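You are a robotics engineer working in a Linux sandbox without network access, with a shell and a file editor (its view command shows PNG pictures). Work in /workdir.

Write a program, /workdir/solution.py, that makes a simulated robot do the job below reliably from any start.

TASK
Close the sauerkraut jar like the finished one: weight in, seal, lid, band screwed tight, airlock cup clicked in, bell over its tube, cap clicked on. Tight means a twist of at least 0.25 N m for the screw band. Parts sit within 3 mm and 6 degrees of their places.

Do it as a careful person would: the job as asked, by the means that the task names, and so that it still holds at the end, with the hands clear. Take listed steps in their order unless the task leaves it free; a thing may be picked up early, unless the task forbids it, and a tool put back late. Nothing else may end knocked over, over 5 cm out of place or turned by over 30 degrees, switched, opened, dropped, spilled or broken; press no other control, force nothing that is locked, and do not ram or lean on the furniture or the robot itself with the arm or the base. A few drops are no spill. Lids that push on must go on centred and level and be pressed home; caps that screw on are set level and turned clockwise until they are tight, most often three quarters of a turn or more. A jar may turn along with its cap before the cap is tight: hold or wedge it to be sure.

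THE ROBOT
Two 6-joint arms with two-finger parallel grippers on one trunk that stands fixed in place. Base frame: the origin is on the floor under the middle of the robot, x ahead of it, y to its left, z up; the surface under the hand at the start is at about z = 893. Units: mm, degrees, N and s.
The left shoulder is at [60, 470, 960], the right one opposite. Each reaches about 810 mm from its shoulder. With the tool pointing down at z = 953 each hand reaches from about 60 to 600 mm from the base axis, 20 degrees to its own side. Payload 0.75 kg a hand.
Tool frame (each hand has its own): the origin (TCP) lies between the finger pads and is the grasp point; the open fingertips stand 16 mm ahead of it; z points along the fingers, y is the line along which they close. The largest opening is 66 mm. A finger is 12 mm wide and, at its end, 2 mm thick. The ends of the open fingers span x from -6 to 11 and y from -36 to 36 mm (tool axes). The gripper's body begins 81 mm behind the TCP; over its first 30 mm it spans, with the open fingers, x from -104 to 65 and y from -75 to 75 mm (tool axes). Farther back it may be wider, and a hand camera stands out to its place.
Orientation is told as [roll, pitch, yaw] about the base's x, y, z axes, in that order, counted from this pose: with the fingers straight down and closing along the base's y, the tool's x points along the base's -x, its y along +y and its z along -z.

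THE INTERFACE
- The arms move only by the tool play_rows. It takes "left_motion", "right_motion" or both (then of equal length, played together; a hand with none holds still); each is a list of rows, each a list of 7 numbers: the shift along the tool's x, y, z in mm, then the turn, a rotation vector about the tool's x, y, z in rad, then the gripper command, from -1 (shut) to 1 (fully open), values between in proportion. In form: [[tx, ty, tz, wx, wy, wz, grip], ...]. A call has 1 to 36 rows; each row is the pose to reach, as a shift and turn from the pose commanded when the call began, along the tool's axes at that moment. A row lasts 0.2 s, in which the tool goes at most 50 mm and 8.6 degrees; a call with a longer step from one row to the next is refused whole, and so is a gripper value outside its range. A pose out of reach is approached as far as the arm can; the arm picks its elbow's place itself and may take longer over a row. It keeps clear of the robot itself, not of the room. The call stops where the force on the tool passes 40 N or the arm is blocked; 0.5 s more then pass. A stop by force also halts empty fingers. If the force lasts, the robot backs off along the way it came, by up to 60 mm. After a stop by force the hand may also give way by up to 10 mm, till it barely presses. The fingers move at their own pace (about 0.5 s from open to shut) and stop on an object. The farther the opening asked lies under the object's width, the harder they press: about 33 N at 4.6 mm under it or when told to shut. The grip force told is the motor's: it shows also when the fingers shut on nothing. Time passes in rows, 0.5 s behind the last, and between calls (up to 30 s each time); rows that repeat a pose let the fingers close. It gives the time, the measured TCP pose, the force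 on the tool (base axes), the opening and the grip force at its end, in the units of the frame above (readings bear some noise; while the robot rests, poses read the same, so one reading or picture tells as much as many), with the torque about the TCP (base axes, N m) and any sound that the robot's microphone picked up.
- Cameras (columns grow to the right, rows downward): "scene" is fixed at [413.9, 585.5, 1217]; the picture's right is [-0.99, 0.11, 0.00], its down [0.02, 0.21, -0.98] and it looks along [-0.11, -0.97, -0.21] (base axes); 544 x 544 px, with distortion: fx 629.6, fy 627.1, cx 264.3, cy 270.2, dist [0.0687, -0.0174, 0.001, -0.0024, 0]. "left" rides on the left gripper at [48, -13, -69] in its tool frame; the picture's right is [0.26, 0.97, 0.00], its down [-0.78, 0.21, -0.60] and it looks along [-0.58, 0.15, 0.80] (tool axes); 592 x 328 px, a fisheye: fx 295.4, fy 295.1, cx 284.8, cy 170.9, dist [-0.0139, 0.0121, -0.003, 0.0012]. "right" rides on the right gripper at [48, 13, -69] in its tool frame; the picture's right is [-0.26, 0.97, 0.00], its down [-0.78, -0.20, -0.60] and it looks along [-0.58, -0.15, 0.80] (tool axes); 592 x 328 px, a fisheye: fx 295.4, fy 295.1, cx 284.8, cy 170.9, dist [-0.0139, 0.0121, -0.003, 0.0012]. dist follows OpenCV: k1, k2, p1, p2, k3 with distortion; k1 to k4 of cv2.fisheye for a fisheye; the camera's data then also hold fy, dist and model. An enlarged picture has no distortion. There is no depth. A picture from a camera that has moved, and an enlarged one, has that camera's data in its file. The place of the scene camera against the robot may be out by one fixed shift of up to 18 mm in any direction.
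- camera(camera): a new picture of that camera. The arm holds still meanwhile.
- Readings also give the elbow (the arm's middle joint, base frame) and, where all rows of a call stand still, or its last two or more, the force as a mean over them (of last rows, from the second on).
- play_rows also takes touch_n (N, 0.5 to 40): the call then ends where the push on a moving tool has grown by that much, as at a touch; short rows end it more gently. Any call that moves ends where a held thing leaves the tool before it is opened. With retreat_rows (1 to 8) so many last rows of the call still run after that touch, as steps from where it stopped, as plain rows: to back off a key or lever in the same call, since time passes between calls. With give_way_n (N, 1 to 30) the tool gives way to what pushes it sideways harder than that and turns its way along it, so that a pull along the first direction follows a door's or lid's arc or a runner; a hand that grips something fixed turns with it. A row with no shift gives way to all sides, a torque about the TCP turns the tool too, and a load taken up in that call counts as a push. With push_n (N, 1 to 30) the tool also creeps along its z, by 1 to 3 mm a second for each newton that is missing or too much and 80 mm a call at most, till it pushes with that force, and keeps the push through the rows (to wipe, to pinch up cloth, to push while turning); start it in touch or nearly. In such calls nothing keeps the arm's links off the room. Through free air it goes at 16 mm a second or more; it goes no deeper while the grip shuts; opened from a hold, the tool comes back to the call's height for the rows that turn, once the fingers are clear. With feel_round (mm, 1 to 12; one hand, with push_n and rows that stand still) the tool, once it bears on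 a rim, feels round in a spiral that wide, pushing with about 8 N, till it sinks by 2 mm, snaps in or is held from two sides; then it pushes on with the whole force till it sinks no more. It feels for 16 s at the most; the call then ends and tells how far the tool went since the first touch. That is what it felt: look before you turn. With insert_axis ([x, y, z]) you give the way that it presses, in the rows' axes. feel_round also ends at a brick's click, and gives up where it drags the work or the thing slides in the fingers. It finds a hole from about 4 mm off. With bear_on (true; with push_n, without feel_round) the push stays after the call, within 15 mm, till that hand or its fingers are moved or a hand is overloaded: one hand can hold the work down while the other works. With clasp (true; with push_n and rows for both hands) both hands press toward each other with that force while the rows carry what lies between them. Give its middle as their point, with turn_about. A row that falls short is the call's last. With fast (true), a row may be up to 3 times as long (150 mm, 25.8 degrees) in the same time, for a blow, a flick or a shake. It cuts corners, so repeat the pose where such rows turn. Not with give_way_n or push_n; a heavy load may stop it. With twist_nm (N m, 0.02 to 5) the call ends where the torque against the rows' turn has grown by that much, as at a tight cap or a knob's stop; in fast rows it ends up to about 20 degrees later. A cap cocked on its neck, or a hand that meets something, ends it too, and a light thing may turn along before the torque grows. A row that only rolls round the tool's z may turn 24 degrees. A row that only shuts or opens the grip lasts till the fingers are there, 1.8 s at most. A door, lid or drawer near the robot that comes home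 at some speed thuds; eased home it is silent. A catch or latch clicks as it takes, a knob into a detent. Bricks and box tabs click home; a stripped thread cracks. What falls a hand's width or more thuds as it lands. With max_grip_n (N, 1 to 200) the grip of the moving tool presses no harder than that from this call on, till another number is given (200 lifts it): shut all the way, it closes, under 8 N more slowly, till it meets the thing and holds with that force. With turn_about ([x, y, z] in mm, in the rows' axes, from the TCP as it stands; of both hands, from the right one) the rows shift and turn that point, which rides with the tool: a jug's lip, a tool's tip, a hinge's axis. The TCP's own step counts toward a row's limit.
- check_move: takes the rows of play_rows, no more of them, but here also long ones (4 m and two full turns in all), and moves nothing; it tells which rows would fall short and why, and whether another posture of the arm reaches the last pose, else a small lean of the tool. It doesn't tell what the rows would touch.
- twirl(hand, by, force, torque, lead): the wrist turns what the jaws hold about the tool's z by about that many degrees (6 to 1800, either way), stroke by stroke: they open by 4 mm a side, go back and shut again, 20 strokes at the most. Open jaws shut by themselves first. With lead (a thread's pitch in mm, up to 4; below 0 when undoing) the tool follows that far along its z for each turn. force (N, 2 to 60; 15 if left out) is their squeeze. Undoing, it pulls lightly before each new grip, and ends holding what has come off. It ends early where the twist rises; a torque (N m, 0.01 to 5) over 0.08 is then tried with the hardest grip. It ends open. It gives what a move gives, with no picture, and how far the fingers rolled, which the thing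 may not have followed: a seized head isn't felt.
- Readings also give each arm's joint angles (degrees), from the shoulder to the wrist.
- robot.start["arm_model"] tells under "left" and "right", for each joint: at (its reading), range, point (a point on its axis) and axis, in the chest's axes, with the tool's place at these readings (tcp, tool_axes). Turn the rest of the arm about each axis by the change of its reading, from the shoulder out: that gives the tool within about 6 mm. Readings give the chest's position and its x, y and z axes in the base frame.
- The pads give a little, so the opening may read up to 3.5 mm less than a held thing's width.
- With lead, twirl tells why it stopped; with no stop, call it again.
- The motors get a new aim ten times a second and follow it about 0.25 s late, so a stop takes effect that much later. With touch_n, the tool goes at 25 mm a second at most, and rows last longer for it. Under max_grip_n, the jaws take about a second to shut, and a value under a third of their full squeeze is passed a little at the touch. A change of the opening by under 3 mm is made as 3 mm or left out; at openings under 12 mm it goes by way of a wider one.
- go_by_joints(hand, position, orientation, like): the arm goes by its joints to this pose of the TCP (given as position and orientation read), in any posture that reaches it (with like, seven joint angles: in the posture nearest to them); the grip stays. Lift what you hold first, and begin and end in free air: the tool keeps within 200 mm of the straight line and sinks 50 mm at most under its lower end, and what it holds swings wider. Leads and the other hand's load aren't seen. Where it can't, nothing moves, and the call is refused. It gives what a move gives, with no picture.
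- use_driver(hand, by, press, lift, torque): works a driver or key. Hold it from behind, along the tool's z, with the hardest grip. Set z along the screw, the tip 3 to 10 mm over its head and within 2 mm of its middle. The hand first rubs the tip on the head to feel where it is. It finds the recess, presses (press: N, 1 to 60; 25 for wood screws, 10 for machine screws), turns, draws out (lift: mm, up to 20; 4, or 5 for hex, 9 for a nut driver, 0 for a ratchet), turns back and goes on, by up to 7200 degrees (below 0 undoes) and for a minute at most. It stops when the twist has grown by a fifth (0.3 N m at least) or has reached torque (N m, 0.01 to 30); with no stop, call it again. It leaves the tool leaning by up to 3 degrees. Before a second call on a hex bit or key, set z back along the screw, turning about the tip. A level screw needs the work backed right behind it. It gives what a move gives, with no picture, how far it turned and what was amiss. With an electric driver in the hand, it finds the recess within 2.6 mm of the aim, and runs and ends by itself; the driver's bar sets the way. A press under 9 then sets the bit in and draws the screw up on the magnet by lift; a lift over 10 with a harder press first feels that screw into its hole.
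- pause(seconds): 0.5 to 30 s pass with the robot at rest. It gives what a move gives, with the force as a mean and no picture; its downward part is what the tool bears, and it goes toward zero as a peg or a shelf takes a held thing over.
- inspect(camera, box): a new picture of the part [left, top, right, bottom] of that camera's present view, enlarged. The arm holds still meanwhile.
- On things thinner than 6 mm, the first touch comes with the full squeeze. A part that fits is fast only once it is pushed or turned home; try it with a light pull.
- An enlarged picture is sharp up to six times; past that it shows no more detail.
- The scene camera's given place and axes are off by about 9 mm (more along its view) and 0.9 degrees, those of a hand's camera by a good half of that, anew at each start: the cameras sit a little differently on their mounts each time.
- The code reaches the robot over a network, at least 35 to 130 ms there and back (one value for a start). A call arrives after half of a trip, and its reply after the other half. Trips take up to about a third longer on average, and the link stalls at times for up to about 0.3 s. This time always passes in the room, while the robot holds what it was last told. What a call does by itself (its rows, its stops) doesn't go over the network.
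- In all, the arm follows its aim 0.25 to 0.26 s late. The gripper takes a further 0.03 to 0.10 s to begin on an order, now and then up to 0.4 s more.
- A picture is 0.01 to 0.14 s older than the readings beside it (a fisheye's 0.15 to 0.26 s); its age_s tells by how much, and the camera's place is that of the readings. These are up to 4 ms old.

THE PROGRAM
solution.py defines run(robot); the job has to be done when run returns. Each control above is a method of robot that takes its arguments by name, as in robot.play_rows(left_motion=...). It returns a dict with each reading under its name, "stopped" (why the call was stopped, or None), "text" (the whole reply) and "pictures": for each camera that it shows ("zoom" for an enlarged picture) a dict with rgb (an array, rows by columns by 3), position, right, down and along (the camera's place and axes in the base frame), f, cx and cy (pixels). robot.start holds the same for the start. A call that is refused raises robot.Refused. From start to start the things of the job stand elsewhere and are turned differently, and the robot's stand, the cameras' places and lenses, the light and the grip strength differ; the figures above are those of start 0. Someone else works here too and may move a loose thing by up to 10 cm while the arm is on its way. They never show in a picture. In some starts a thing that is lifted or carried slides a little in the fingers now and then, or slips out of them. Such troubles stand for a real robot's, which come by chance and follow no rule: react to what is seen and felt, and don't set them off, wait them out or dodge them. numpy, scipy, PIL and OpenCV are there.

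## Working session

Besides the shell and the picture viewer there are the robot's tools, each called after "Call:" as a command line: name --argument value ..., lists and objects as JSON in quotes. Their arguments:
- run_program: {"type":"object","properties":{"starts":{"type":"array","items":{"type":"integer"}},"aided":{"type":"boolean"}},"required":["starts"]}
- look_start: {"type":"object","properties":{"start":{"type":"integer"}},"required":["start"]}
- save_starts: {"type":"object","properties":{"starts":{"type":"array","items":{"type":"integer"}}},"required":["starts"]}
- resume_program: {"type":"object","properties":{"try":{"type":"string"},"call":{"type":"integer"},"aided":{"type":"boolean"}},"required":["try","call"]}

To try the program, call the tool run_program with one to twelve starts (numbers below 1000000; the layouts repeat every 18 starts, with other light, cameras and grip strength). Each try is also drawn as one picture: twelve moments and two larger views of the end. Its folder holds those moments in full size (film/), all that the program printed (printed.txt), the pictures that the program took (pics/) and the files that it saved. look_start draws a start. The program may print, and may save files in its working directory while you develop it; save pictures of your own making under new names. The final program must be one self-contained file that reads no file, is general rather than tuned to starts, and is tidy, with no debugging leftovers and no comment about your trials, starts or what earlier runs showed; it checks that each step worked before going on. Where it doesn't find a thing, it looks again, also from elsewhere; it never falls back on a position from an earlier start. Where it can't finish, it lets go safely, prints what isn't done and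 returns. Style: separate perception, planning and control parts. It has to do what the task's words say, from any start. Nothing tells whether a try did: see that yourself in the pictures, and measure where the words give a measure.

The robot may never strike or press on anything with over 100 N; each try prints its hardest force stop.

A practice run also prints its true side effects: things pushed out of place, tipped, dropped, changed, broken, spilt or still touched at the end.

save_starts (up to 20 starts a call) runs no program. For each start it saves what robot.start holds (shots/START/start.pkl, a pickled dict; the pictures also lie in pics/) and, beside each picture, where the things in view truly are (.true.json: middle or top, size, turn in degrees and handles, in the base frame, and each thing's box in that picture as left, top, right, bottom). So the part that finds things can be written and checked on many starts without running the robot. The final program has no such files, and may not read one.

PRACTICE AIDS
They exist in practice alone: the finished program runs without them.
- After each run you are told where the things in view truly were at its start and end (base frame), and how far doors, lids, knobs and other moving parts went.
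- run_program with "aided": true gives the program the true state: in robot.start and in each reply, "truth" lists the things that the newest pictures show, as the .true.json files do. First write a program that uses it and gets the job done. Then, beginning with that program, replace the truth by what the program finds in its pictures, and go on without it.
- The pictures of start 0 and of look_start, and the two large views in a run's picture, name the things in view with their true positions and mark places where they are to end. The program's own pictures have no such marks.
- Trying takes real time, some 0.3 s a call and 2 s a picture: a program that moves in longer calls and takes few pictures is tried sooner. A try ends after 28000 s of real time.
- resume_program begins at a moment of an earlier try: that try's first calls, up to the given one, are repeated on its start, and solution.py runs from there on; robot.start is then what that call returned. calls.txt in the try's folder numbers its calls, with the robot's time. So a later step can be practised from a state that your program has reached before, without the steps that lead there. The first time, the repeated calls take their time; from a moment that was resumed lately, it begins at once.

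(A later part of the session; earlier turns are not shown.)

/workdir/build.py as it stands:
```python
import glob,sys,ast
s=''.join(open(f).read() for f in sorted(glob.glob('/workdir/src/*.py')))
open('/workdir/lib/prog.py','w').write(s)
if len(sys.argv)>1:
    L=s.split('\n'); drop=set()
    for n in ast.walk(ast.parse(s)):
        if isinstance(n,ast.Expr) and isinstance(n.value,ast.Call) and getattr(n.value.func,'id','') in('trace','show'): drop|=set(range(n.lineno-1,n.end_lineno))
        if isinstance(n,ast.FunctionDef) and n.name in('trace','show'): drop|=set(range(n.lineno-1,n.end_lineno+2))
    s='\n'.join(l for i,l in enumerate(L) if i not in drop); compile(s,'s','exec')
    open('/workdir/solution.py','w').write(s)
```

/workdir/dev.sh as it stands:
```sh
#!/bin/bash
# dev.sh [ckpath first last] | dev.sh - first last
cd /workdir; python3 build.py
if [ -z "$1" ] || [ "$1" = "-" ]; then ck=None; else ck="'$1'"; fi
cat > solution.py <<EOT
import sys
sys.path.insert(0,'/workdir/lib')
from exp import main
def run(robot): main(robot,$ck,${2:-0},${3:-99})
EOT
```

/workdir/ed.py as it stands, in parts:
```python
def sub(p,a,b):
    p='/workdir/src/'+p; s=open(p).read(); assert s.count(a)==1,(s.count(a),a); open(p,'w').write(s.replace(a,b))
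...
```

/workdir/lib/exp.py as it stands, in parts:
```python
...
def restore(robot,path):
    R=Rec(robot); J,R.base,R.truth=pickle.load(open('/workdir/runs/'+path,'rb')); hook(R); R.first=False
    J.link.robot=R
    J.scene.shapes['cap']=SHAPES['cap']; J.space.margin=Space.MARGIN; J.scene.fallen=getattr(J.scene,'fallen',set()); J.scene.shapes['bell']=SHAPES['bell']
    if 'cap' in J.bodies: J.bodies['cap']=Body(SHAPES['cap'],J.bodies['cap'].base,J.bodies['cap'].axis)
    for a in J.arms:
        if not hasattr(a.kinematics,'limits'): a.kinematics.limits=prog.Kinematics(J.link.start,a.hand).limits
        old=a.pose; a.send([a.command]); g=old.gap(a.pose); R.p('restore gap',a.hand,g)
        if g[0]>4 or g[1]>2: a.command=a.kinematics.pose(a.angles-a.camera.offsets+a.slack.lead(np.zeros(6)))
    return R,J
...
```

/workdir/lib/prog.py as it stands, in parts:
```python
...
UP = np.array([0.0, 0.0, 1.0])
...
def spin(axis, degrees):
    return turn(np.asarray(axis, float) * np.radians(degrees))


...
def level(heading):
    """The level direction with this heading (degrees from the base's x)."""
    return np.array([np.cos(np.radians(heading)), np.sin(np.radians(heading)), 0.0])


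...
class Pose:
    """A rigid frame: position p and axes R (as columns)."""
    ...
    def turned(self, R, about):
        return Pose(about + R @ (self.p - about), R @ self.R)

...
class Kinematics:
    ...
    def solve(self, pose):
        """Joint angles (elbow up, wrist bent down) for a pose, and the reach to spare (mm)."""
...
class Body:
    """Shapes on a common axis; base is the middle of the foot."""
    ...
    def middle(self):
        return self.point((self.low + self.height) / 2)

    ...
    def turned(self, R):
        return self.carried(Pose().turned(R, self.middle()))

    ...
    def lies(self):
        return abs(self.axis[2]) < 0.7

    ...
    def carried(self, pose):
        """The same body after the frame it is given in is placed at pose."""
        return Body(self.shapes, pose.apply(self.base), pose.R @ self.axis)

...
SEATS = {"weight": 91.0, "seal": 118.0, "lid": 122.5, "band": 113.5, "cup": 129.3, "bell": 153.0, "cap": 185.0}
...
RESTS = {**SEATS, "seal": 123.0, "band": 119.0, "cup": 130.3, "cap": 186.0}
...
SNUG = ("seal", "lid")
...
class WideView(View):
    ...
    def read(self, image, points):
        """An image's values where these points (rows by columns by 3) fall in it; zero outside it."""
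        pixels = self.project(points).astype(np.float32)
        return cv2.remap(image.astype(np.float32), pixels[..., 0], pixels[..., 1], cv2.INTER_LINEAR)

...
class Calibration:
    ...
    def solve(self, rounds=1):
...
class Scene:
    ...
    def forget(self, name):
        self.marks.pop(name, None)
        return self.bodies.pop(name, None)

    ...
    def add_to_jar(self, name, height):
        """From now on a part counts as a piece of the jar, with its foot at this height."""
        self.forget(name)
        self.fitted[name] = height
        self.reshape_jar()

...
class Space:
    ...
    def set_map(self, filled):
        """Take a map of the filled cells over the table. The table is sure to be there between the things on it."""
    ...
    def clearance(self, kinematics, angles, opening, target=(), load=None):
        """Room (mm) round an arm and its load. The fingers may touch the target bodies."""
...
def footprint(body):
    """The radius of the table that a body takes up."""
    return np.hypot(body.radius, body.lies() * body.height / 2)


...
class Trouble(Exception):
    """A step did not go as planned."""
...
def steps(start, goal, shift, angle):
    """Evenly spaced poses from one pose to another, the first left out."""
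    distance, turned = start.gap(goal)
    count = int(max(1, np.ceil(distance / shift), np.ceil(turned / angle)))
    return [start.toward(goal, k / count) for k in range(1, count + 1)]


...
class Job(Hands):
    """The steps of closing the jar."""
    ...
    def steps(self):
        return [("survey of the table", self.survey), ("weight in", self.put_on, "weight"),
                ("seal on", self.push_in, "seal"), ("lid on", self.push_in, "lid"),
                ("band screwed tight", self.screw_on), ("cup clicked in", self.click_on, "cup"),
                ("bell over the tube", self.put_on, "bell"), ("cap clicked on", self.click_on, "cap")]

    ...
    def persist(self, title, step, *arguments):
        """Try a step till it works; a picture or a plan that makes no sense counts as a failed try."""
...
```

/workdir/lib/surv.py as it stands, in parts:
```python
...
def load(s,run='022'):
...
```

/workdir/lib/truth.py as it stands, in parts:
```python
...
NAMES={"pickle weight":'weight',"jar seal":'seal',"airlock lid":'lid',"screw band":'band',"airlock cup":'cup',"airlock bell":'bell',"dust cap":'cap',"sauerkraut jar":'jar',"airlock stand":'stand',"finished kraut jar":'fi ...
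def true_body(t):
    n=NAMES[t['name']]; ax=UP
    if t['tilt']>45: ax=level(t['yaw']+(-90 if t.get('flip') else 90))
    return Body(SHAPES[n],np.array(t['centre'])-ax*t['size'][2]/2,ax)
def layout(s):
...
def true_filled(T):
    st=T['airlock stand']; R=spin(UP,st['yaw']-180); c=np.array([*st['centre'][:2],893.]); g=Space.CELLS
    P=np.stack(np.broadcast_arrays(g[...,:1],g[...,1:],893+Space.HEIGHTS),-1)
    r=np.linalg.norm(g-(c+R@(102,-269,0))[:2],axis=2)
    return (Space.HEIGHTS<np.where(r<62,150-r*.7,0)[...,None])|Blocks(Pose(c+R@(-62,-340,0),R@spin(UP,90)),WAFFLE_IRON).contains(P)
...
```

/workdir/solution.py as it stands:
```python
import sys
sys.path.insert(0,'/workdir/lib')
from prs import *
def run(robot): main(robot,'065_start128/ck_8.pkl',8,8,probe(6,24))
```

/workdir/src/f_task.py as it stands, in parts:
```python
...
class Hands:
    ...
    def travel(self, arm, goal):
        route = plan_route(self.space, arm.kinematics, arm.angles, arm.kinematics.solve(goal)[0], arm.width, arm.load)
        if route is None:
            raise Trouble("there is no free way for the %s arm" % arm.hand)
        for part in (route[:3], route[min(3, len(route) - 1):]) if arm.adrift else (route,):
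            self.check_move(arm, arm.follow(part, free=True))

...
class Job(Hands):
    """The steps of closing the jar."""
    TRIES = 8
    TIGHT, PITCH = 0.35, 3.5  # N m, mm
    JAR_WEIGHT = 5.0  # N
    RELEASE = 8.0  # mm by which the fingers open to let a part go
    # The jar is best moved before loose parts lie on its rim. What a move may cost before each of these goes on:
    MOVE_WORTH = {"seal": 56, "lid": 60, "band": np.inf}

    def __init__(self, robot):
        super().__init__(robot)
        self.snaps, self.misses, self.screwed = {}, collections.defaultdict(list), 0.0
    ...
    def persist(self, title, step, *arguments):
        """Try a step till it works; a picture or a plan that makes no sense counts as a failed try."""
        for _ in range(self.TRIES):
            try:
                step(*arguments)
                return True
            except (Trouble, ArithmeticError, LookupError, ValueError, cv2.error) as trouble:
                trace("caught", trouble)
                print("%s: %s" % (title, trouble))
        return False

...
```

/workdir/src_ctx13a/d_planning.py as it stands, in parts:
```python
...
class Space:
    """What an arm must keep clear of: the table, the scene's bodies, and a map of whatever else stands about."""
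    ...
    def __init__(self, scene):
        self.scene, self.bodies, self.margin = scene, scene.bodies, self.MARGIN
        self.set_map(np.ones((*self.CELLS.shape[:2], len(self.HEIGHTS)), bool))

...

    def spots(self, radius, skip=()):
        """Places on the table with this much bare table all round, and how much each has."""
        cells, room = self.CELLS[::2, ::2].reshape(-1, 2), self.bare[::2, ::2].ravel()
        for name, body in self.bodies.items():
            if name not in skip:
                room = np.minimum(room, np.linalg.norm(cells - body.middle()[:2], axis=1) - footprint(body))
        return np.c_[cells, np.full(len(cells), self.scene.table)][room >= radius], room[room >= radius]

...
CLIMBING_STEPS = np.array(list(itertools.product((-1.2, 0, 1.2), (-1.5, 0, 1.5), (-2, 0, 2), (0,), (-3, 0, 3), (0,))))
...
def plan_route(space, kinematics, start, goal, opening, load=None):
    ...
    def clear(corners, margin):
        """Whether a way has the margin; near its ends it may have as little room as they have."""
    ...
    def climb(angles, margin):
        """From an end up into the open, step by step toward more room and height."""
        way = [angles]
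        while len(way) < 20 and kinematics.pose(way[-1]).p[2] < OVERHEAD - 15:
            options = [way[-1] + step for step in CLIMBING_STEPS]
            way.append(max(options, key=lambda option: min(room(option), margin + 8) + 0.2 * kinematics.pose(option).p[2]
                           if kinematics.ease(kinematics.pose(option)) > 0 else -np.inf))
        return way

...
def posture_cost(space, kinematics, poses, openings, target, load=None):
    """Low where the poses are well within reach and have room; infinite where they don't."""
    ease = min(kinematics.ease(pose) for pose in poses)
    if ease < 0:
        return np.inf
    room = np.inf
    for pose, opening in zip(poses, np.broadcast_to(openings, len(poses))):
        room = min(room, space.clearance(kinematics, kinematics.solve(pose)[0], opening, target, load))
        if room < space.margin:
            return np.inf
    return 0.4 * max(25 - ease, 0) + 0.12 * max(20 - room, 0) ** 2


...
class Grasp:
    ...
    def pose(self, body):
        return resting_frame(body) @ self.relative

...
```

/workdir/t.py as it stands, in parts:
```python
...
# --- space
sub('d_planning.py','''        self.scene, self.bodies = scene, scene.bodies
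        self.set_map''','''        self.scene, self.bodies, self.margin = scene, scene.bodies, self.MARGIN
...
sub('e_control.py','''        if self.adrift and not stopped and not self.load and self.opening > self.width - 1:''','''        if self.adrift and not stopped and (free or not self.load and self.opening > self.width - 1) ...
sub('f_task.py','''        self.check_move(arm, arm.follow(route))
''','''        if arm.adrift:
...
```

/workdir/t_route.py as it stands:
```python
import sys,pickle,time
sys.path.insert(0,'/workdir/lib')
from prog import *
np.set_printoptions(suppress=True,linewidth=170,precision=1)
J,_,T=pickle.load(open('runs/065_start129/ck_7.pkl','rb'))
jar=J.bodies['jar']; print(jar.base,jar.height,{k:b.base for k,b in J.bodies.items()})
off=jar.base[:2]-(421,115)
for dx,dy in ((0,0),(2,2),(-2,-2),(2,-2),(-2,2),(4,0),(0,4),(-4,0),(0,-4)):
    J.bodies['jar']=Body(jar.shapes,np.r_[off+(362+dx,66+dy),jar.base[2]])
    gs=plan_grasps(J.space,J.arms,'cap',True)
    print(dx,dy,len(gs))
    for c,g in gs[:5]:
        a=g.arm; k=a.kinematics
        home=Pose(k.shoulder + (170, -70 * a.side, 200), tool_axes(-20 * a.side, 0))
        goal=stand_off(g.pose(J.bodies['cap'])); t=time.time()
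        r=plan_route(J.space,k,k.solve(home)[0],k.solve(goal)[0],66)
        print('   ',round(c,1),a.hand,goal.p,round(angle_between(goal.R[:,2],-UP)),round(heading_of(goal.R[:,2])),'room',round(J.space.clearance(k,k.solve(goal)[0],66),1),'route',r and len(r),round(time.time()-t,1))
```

```bash
cd /workdir && python3 - <<'E'
from ed import *
sub('d_planning.py','''        self.scene, self.bodies, self.margin = scene, scene.bodies, self.MARGIN
''','''        self.scene, self.bodies, self.margin, self.dead_ends = scene, scene.bodies, self.MARGIN, []
''')
sub('d_planning.py','''    def spots(self, radius, skip=()):''','''    def dead_end(self, pose):
        """Whether a pose is like one to which no way was found."""
        return any(distance < 15 and angle < 10 for distance, angle in map(pose.gap, self.dead_ends))

    def spots(self, radius, skip=()):''')
sub('d_planning.py','''    if ease < 0:
        return np.inf
    room = np.inf''','''    if ease < 0 or any(map(space.dead_end, poses)):
        return np.inf
    room = np.inf''')
sub('d_planning.py','''        """From an end up into the open, step by step toward more room and height."""''','''        """From an end up into the open, toward more room and height, by small steps where it is tight."""''')
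sub('d_planning.py','''            options = [way[-1] + step for step in CLIMBING_STEPS]
''','''            options = way[-1] + np.clip(room(way[-1]) / 15, 0.3, 1) * CLIMBING_STEPS
''')
sub('f_task.py','''        if route is None:
            raise Trouble''','''        if route is None:
            self.space.dead_ends.append(goal)
            raise Trouble''')
sub('f_task.py','''        for _ in range(self.TRIES):
            try:''','''        self.space.dead_ends.clear()
        for _ in range(self.TRIES):
            try:''')
sub('f_task.py','    TRIES = 8\n','    TRIES = 10\n')
s=open('lib/exp.py').read()
s=s.replace("J.space.margin=Space.MARGIN;","J.space.margin=Space.MARGIN; J.space.dead_ends=[];")
open('lib/exp.py','w').write(s)
E
python3 build.py; sed -i "s/^jar=J.bodies\['jar'\];/J.space.dead_ends=[]; jar=J.bodies['jar'];/" t_route.py; python3 t_route.py; cat t_plan.py | head -40
```

```text
[423.8 114.6 892.5] 194.3 {'cap': array([428.4,  26.9, 892.1]), 'stand': array([532.7, 209.6, 892.1]), 'finished jar': array([620.5,  70.9, 892.1]), 'jar': array([423.8, 114.6, 892.5])}
0 0 2
    41.1 right [423.5 -15.3 941.3] 42 83 room 4.3 route 37 1.0
    55.2 right [443.5  -8.1 945.4] 36 113 room 6.0 route 22 0.1
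2 2 2
    41.2 right [423.5 -15.3 941.3] 42 83 room 4.3 route 37 1.0
    57.2 right [443.5  -8.1 945.4] 36 113 room 6.0 route 22 0.1
-2 -2 2
    41.1 right [423.5 -15.3 941.3] 42 83 room 4.3 route 37 1.1
    52.4 right [443.5  -8.1 945.4] 36 113 room 6.0 route 22 0.1
2 -2 1
    41.1 right [423.5 -15.3 941.3] 42 83 room 4.3 route 37 1.1
-2 2 2
    41.1 right [423.5 -15.3 941.3] 42 83 room 4.3 route 37 1.1
    46.9 right [443.5  -8.1 945.4] 36 113 room 6.0 route 22 0.1
4 0 1
    41.1 right [423.5 -15.3 941.3] 42 83 room 4.3 route 37 1.1
0 4 2
    41.5 right [423.5 -15.3 941.3] 42 83 room 4.3 route 37 1.1
    47.8 right [443.5  -8.1 945.4] 36 113 room 6.0 route 22 0.1
-4 0 3
    41.1 right [423.5 -15.3 941.3] 42 83 room 4.3 route 37 1.1
    46.0 right [443.5  -8.1 945.4] 36 113 room 6.0 route 22 0.1
    64.1 left [448.6  55.6 947.7] 42 -125 room 14.6 route 22 0.1
0 -4 1
    41.1 right [423.5 -15.3 941.3] 42 83 room 4.3 route 37 1.1
import sys,time; sys.path.insert(0,'lib')
from truth import *
def d(c,g,b):
    p=g.pose(b); return '%s%.0f/l%.0f%s'%(g.arm.hand[0].upper(),c,angle_between(p.R[:,2],-UP),'' if p.R[2,0]<.01 else 'f')
for s in map(int,sys.argv[1:]):
    J=true_job(s); sp=J.space; out=[]; t=time.time()
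    for n in SEATS:
        if n in J.MOVE_WORTH:
            t1=time.time(); M=plan_jar_move(sp,J.arms,J.MOVE_WORTH[n])
            if M:
                a,ax,goal,h=M; jar=J.bodies['jar']; there=Body(jar.shapes,goal.apply(PAD)-NECK_HEIGHT*UP)
                out.append('MOVE:%s l%.0f %.0f h%.0f'%(a.hand[0].upper(),angle_between(ax[:,2],-UP),np.linalg.norm(there.base-jar.base),h)); J.bodies['jar']=there
            out.append('(%.0fs)'%(time.time()-t1))
        b=J.bodies[n]; G=plan_grasps(sp,J.arms,n,True); o=n+':'+(d(*G[0],b) if G else '-')
        if not G or G[0][0]>32:
            Q=plan_stagings(sp,J.arms,n); o+='[%s]'%(d(*Q[0][:2],b)+' w%.0f'%Q[0][1].hold.width if Q else 'NONE')
        out.append(o); J.scene.add_to_jar(n,RESTS[n])
        if n=='band':
            if plan_jar_move(sp,J.arms,np.inf): out.append('MOVE AGAIN')
            P=plan_screwing(sp,J.arms)
            if P: c,tu,ho,a=P[0]; out.append('SCREW:%s%.0f l%.0f'%(tu.hand[0].upper(),c,angle_between(a[:,2],-UP)))
            else: out.append('SCREW:NONE')
    print(s,*out,'%.0fs'%(time.time()-t),flush=True)
```

```bash
cd /workdir && cat lib/truth.py; sed -n 590,718p src/c_perception.py; grep -n "class Scene" -A48 src/c_perception.py
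```

```text
from prog import *
import json,glob,pickle
NAMES={"pickle weight":'weight',"jar seal":'seal',"airlock lid":'lid',"screw band":'band',"airlock cup":'cup',"airlock bell":'bell',"dust cap":'cap',"sauerkraut jar":'jar',"airlock stand":'stand',"finished kraut jar":'finished jar'}
def true_body(t):
    n=NAMES[t['name']]; ax=UP
    if t['tilt']>45: ax=level(t['yaw']+(-90 if t.get('flip') else 90))
    return Body(SHAPES[n],np.array(t['centre'])-ax*t['size'][2]/2,ax)
def layout(s):
    T={}
    for f in glob.glob(f'/workdir/shots/{s%18}/pics/*.true.json'):
        for t in json.load(open(f))['things']: T[t['name']]=t
    T['airlock cup']['flip']=s%18 in(0,2,4,5,7,10,11,17)
    st=T['airlock stand']; R=spin(UP,st['yaw']-180); c=np.array(st['centre'])*(1,1,0)
    def add(n,d,size,top): T[n]=dict(name=n,centre=list(c+R@np.array([*d,930.])),size=size,yaw=st['yaw'],foot_top_z=[893,893+top],tilt=0)
    for n in list(T):
        if 'waffle' in n: del T[n]
    if 'batter jug' not in T: add('batter jug',(102,-269),[112,145,1],100)
    return T
def true_filled(T):
    st=T['airlock stand']; R=spin(UP,st['yaw']-180); c=np.array([*st['centre'][:2],893.]); g=Space.CELLS
    P=np.stack(np.broadcast_arrays(g[...,:1],g[...,1:],893+Space.HEIGHTS),-1)
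    r=np.linalg.norm(g-(c+R@(102,-269,0))[:2],axis=2)
    return (Space.HEIGHTS<np.where(r<62,150-r*.7,0)[...,None])|Blocks(Pose(c+R@(-62,-340,0),R@spin(UP,90)),WAFFLE_IRON).contains(P)
def true_job(s):
    class Rb: start=pickle.load(open(f'/workdir/shots/{s%18}/start.pkl','rb'))
    J=Job(Rb); T=layout(s); J.bodies.update({NAMES[n]:true_body(t) for n,t in T.items() if n in NAMES}); J.space.set_map(true_filled(T)); return J
    def table(self):
        return self.calibration.table

    def forget(self, name):
        self.marks.pop(name, None)
        return self.bodies.pop(name, None)

    def jar_shapes(self, without=None):
        """The jar with the parts that are on it. Those that lie loose inside are no guide to its place."""
        return SHAPES["jar"] + [SHAPES[part][0].raised(foot) for part, foot in self.fitted.items()
                                if part not in ("weight", "bell", without)]

    def add_to_jar(self, name, height):
        """From now on a part counts as a piece of the jar, with its foot at this height."""
        self.forget(name)
        self.fitted[name] = height
        self.reshape_jar()

    def take_from_jar(self, name):
        if self.fitted.pop(name, None):
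            self.reshape_jar()

    def reshape_jar(self):
        self.shapes["jar"] = self.jar_shapes()
        if "jar" in self.bodies:
            self.bodies["jar"] = Body(self.shapes["jar"], self.forget("jar").base)

    def perched(self, body):
        """Whether a loose part lies high over the table, that is, on the jar."""
        return body.lower_end()[2] > self.table + 60

    def leeway(self, camera):
        """How far (mm) off a thing may appear to a camera, going by how well its arm is known so far."""
        return max(10.0, 40.0 - 4 * sum(sighting[0] is camera for sighting in self.calibration.sightings))

    def hiders(self, view, name, near):
        """What may hide a thing at a place from a view."""
        eye, things = view.pose.p, [view.fingers] + ([view.load.carried(view.tool).opaque()] if view.load else [])
        for other, body in self.bodies.items():
            aside = np.linalg.norm(np.cross(body.middle() - eye, unit(near.middle() - eye)))
            if other != name and aside < body.radius + near.radius + (body.height + near.height) / 2 + 10:
                things.append(Body(self.jar_shapes(name), body.base) if other == "jar" else body)
        return things

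    def in_sight(self, view, name, body):
        """Whether a wide view shows a body near its middle, with nothing known in front of it."""
        pixel, ray = view.project(body.pivot()), body.pivot() - view.pose.p
        return bool(view.inside(pixel, 18) and abs(pixel[0] - view.size[0] / 2) < 0.62 * view.size[1]
                    and nearest(self.hiders(view, name, body), view.pose.p, unit(ray)[None])[0] > np.linalg.norm(ray) < 520)

    def overhang(self, point):
        """How far (mm) beyond the table's edge a point lies."""
        return np.max(self.edges @ np.r_[point[:2], 1], initial=0.0)

    def candidates(self, views, name, cells):
        """The likely places of a thing that are not taken by another; those beyond the table's edge come last."""
        return sorted((place for place in likely_places(views, name, cells, self.table)
                       if all(np.linalg.norm((place - body.middle())[:2]) > body.radius + 8 for body in self.bodies.values())),
                      key=self.overhang)

    def measure(self, view, name, guess, spread):
        """Fit a thing that is within spread (mm) of a guess."""
        others, scales = self.hiders(view, name, guess), (1,) if name == "cup" else (0.88, 0.94, 1, 1.06, 1.13)
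        starts = [guess] + ([acquire(view, guess, others, spread, scales)[1]] if spread > 3 else [])
        doubt = Doubt((spread, spread, 1.5), (1, 1, 8)) if guess.lies() else Doubt(spread, 1.5 if name == "jar" else 4)
        fit = max((best_fit(view, guess, doubt, others, start, thorough=name == "cup") for start in starts),
                  key=lambda entry: entry.score)
        show(view, fit, others, name)
        return fit

    def find_on_jar(self, view, name, jar):
        """Fit a part that should lie in its place on the jar, but may have come to rest higher or askew."""
        seat = jar.point(self.fitted.get(name, RESTS[name]))
        fit = self.measure(view, name, Body(SUNK_BELL if name == "bell" else SHAPES[name], seat), 3)
        if not fit.good(0.6):
            raised = Body(SHAPES[name], seat + 5 * UP)
            guesses = [raised] + [raised.turned(spin(level(heading), tilt)) for tilt in (14, 28) for heading in range(0, 360, 45)]
            others = self.hiders(view, name, raised)
            fit = max(fit, find_among(view, guesses, Doubt(12, 12), others, 25), key=lambda entry: entry.score)
            show(view, fit, others, "askew " + name)
        sight = unit(fit.base - view.pose.p)
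        fit.base += sight * np.clip((seat - fit.base)[:2] @ sight[:2] / (sight[:2] @ sight[:2] + 0.1), -3, 3)
        return fit

    def identify(self, view, name, place):
        """Fit a thing that rests on the table near a place. The cup lies; a tall part that has fallen may be any way up."""
        standing, tumbled = Body(self.shapes[name], (*place[:2], self.table)).upper_part(), name in self.fallen and name in TALL
        guesses = [] if name == "cup" else [standing]
        if name == "cup" or tumbled:
            guesses += self.lying_guesses(view, name, place)
        if tumbled:
            guesses.append(standing.turned(spin(level(0), 180)))
        return max((self.measure(view, name, guess, self.leeway(view.camera) + 8) for guess in guesses), key=lambda fit: fit.score)

    def lying_guesses(self, view, name, place):
        """A part on its side near a place, along the line that its colours suggest: one way round and the other."""
        part = Body(SHAPES[name], place)
        ways = [part.placed(place + 0.17 * part.height * level(heading), level(heading)) for heading in range(0, 360, 10)]
        found = [acquire(view, guess, self.hiders(view, name, guess), 25, (1,)) for guess in ways]
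        best = int(np.argmax([match for match, _ in found]))
        return [body.carried(Pose((self.table + part.radius - body.base[2]) * UP)) for _, body in (found[best], found[best - 18])]

    def on_table(self, view, fit):
        """Whether a fit is good and has its thing resting on the table."""
        lowest = fit.middle()[2] - fit.radius if fit.lies() else fit.lower_end()[2]
        return (fit.good(0.55 if fit.shapes[0].clear else 0.6) and abs(lowest - self.table) < self.leeway(view.camera)
                and self.overhang(fit.middle()) < 12)

    def record(self, name, view, fit):
        """Take in a sighting. A thing on the table serves as a landmark; once it has been moved, as a new one."""
        if self.perched(fit):
            self.bodies[name] = Body(self.shapes[name], fit.base, fit.axis)
            return
        body = Body(self.shapes[name], fit.base, fit.axis).placed(fit.pivot(), fit.resting_axis())
        if name not in self.marks or np.linalg.norm(self.bodies[name].pivot() - fit.pivot()) > 1.2 * self.leeway(view.camera) - 6:
            height = body.radius if body.lies() else (body.pivot() - body.lower_end())[2]
            self.marks[name] = self.calibration.new_mark(fit.pivot(), height, 1.0 if name == "jar" else 0.3)
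        self.bodies[name] = body
        self.calibration.add(self.marks[name], view, fit, not body.lies())
        self.calibration.solve(2)
        for other, mark in self.marks.items():
            self.bodies[other] = self.bodies[other].placed(self.calibration.marks[mark], self.bodies[other].axis)

    def local(self, body, view, fit):
        """A body as it lies for the arm in the posture of this view, which counts most nearby."""
        before = view.pose
        pivot = (view.camera.locate(view).pose @ before.inverse()).apply(fit.pivot())
        gain = np.linalg.inv(1.05 * np.eye(3) + 2 * fit.cov[:3, :3])
        return body.placed(body.pivot() + gain @ (pivot - body.pivot()), body.axis)
581:class Scene:
582-    """Where the things are, kept up to date from the hands' pictures."""
583-
584-    def __init__(self, cameras, table):
585-        self.calibration = Calibration(cameras, table)
586-        self.shapes, self.bodies, self.marks, self.fitted = dict(SHAPES), {}, {}, {}
587-        self.edges, self.fallen = np.zeros((0, 3)), set()
588-
589-    @property
590-    def table(self):
591-        return self.calibration.table
592-
593-    def forget(self, name):
594-        self.marks.pop(name, None)
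595-        return self.bodies.pop(name, None)
596-
597-    def jar_shapes(self, without=None):
598-        """The jar with the parts that are on it. Those that lie loose inside are no guide to its place."""
599-        return SHAPES["jar"] + [SHAPES[part][0].raised(foot) for part, foot in self.fitted.items()
600-                                if part not in ("weight", "bell", without)]
601-
602-    def add_to_jar(self, name, height):
603-        """From now on a part counts as a piece of the jar, with its foot at this height."""
604-        self.forget(name)
605-        self.fitted[name] = height
606-        self.reshape_jar()
607-
608-    def take_from_jar(self, name):
609-        if self.fitted.pop(name, None):
610-            self.reshape_jar()
611-
612-    def reshape_jar(self):
613-        self.shapes["jar"] = self.jar_shapes()
614-        if "jar" in self.bodies:
615-            self.bodies["jar"] = Body(self.shapes["jar"], self.forget("jar").base)
616-
617-    def perched(self, body):
618-        """Whether a loose part lies high over the table, that is, on the jar."""
619-        return body.lower_end()[2] > self.table + 60
620-
621-    def leeway(self, camera):
622-        """How far (mm) off a thing may appear to a camera, going by how well its arm is known so far."""
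623-        return max(10.0, 40.0 - 4 * sum(sighting[0] is camera for sighting in self.calibration.sightings))
624-
625-    def hiders(self, view, name, near):
626-        """What may hide a thing at a place from a view."""
627-        eye, things = view.pose.p, [view.fingers] + ([view.load.carried(view.tool).opaque()] if view.load else [])
628-        for other, body in self.bodies.items():
629-            aside = np.linalg.norm(np.cross(body.middle() - eye, unit(near.middle() - eye)))
```

```bash
cd /workdir && cat > t_mc.py <<'E'
import sys,time,os; os.environ['OMP_NUM_THREADS']='1'; os.environ['OPENBLAS_NUM_THREADS']='1'; sys.path.insert(0,'/workdir/lib')
from truth import *
import prog
np.set_printoptions(suppress=True,linewidth=170,precision=0)
class FArm(Arm):
    @property
    def angles(s): return s.q
    @property
    def width(s): return s.w
    def follow(s,path,urge=0,free=False): s.q=np.array(path[-1]); s.command=s.pose
    def settle(s,goal,*a,**k): s.q=s.kinematics.solve(goal)[0]; return 0.
    def grip(s,o,**k): s.opening=o; s.w=o if o>0 else s.want
    def reading(s,n): return 0
class Sim(Job):
    def setup(J,s,rng):
        T=layout(s); J.bodies.update({NAMES[n]:true_body(t) for n,t in T.items() if n in NAMES}); J.filled=true_filled(T); J.space.set_map(J.filled)
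        for a in J.arms: q=a.angles; a.__class__=FArm; a.q=q; a.w=66.; a.want=0
        J.rng=rng; J.todo={n for n in (*SEATS,'jar') if rng.random()<(.7 if n=='jar' else .4)}; J.lost={}; J.notes=[]; J.link.watch=lambda b:None
    def disturb(J,name):
        b=J.bodies[name]; C=Space.CELLS; occ=C[J.filled.any(2)]
        for _ in range(200):
            d=level(J.rng.uniform(0,360))*J.rng.uniform(40,100); n=b.carried(Pose(d))
            if not b.lies(): pass
            else: n=n.turned(spin(UP,J.rng.uniform(-30,30)))
            m=n.middle()[:2]
            if m[0]>290 and m[1]<J.ymax and np.linalg.norm(occ-m,axis=1).min()>footprint(n)+12 and all(np.linalg.norm(o.middle()[:2]-m)>footprint(n)+footprint(o)+12 for k,o in J.bodies.items() if k!=name):
                J.bodies[name]=Body(b.shapes,n.base,n.axis); J.notes.append('%s->%s'%(name,m)); return True
    def aim(J,arm,name,spread=3,before=None):
        if name in J.todo:
            J.todo.discard(name)
            if J.disturb(name): raise Trouble('moved')
        return J.bodies[name]
    def check_load(J,arm,trust=0): return False
    def lose(J,name,body): J.lost[name]=body; J.scene.forget(name)
    def search(J,name):
        if name not in J.bodies: J.bodies[name]=J.lost[name]
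    def check_seat(J,name,s): J.scene.add_to_jar(name,SEATS[name] if name in SNUG else RESTS[name])
    def pick(J,name,g):
        g.arm.want=g.hold.width-1; J.room=min(J.room,J.space.clearance(g.arm.kinematics,g.arm.kinematics.solve(g.pose(J.bodies[name]))[0],g.hold.opening,(name,))); Job.pick(J,name,g)
    def holding_jar(J,arm,axes): arm.want=53; return Job.holding_jar(J,arm,axes)
    def press(J,n,l):
        for a in J.arms: a.want=0
        return Job.press(J,n,l)
    def bear_down(J,*a): J.link.snaps+=1
    def tighten(J,arm): J.screwed=560
prog.find_afar=lambda *a:None
def one(seed,verbose=False):
    s=seed%18
    class Rb: start=pickle.load(open(f'/workdir/shots/{s}/start.pkl','rb'))
    J=Sim(Rb); J.setup(s,np.random.default_rng(seed)); J.room=99; J.ymax=max(b.middle()[1] for b in J.bodies.values())+30; t=time.time(); msgs=[]
    prog.print=lambda m:msgs.append(m) if 'moved' not in m else None
    def tr(*a):
        if a[0]=='caught' and not isinstance(a[1],Trouble): import traceback; traceback.print_exc()
        if verbose and a[0] in('grasp','staging','moving jar','screwing','caught','pressing'): print('   ',*a)
    prog.trace=tr
    bad=None
    for st in J.steps()[1:]:
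        if not J.persist(*st): bad=st[0]; break
    print(seed,'L%d'%s,'FAIL '+bad if bad else 'ok','room %.1f'%J.room,'%.0fs'%(time.time()-t),*(J.notes if bad or msgs else ()),dict(collections.Counter(msgs)) or '',flush=True)
    return J
if __name__=='__main__':
    for seed in range(*map(int,sys.argv[1:4])): one(seed,len(sys.argv)>4)
E
(timeout 560 python3 t_mc.py 0 72 2 > v/mc0.txt 2>&1 &) ; timeout 560 python3 t_mc.py 1 72 2 > v/mc1.txt 2>&1; cat v/mc0.txt v/mc1.txt | cut -c1-420
```

```text
0 L0 ok room 9.6 58s 
2 L2 ok room 6.3 41s 
4 L4 ok room 5.0 42s jar->[504.  97.] band->[385. 212.] bell->[344.  35.] {"weight in: the weight can't be brought to the jar in this grip": 1}
6 L6 FAIL band screwed tight room 9.9 28s jar->[ 437. -136.] seal->[ 418. -254.] lid->[ 405. -214.] band->[720. -43.] {'band screwed tight: there is no way to take the band': 9}
8 L8 ok room 8.0 29s 
10 L10 ok room 16.4 31s 
12 L12 ok room 12.5 35s 
14 L14 ok room 16.4 37s 
16 L16 ok room 17.3 53s 
18 L0 ok room 9.6 59s 
20 L2 ok room 8.2 61s 
22 L4 ok room 5.0 47s 
1 L1 ok room 12.6 32s 
3 L3 ok room 1.5 45s weight->[321. 203.] jar->[520. 114.] seal->[313. 194.] cup->[718. 136.] {"weight in: the weight can't be brought to the jar in this grip": 1, 'cup clicked in: there is no way to take the cup': 1}
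5 L5 ok room 11.6 46s 
7 L7 ok room 10.3 37s 
9 L9 ok room 16.5 38s 
11 L11 ok room 4.0 34s 
13 L13 ok room 17.3 32s 
15 L15 ok room 15.0 48s 
17 L17 ok room 9.2 52s 
19 L1 ok room 18.5 47s jar->[472. -32.] lid->[ 325. -258.] band->[443.  39.] cup->[499.   4.] {"weight in: the weight can't be brought to the jar in this grip": 1}
21 L3 ok room 18.1 42s jar->[500.  92.] band->[450. 259.] {"weight in: the weight can't be brought to the jar in this grip": 1}
23 L5 ok room 11.6 38s jar->[522.  37.] lid->[ 300. -105.] band->[465.  77.] cap->[ 378. -149.] {"weight in: the weight can't be brought to the jar in this grip": 1}
25 L7 ok room 10.3 45s 
```

```bash
cd /workdir && python3 - <<'E'
s=open('t_mc.py').read()
s=s.replace("            if m[0]>290 and","            far=lambda p:min(np.linalg.norm(p[:2]-a.kinematics.shoulder[:2]) for a in J.arms)\n            if far(m)<max(far(b.middle())+15,720) and m[0]>290 and")
open('t_mc.py','w').write(s)
E
python3 t_mc.py 24 168 2 > v/mc0.txt 2>&1 & python3 /workdir/t_mc.py 27 168 2 > /workdir/v/mc1.txt 2>&1; wait
```

```text
Still running in the background as job /tmp/bash_jobs.1000/69470eeb232f (pid 15390).
```

```bash
cd /workdir && sleep 570; cat v/mc0.txt v/mc1.txt | wc -l; cat v/mc0.txt v/mc1.txt | grep -v "ok room [0-9.]* [0-9]*s $" | grep -v "ok.*{\"weight in: the weight can't be brought to the jar in this grip\": 1}" | cut -c1-420
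```

```text
87
108 L0 ok room 2.3 70s lid->[ 341. -263.] band->[383.  12.] cup->[ 522. -120.] bell->[458. -89.] {'cup clicked in: there is no way to take the cup': 1}
```

```bash
cd /workdir && sleep 575; cat v/mc0.txt v/mc1.txt | wc -l
```

```text
118
```

```bash
cd /workdir && while pgrep -f t_mc.py >/dev/null; do sleep 10; [ $((++n)) -gt 55 ] && break; done; cat v/mc0.txt v/mc1.txt | wc -l; cat v/mc0.txt v/mc1.txt | grep -v "ok room [0-9.]* [0-9]*s $" | grep -v "ok.*{\"weight in: the weight can't be brought to the jar in this grip\": 1}" | cut -c1-420; cat v/mc0.txt v/mc1.txt | awk '{print $5}' | sort -n | head -20 | tr '\n' ' '
```

```text
143
108 L0 ok room 2.3 70s lid->[ 341. -263.] band->[383.  12.] cup->[ 522. -120.] bell->[458. -89.] {'cup clicked in: there is no way to take the cup': 1}
162 L0 FAIL cup clicked in room 0.7 24s weight->[370.  51.] jar->[ 417. -110.] seal->[ 328. -193.] cup->[ 516. -100.] {'cup clicked in: there is no way to take the cup': 9}
143 L17 ok room 1.2 36s jar->[416. -62.] cap->[442. -31.] {'bell over the tube: there is no way to take the bell': 1}
clicked 1.2 2.3 3.3 3.4 3.4 3.4 4.0 4.0 4.0 4.0 4.0 4.1 4.1 4.1 4.6 4.6 4.6 4.6 4.6 
```

```bash
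cd /workdir && rm -rf src_ctx13b && cp -r src src_ctx13b && ./dev.sh && df -h /workdir | tail -1
```

```text
/dev/vda        252G   15G   67G  19% /
```

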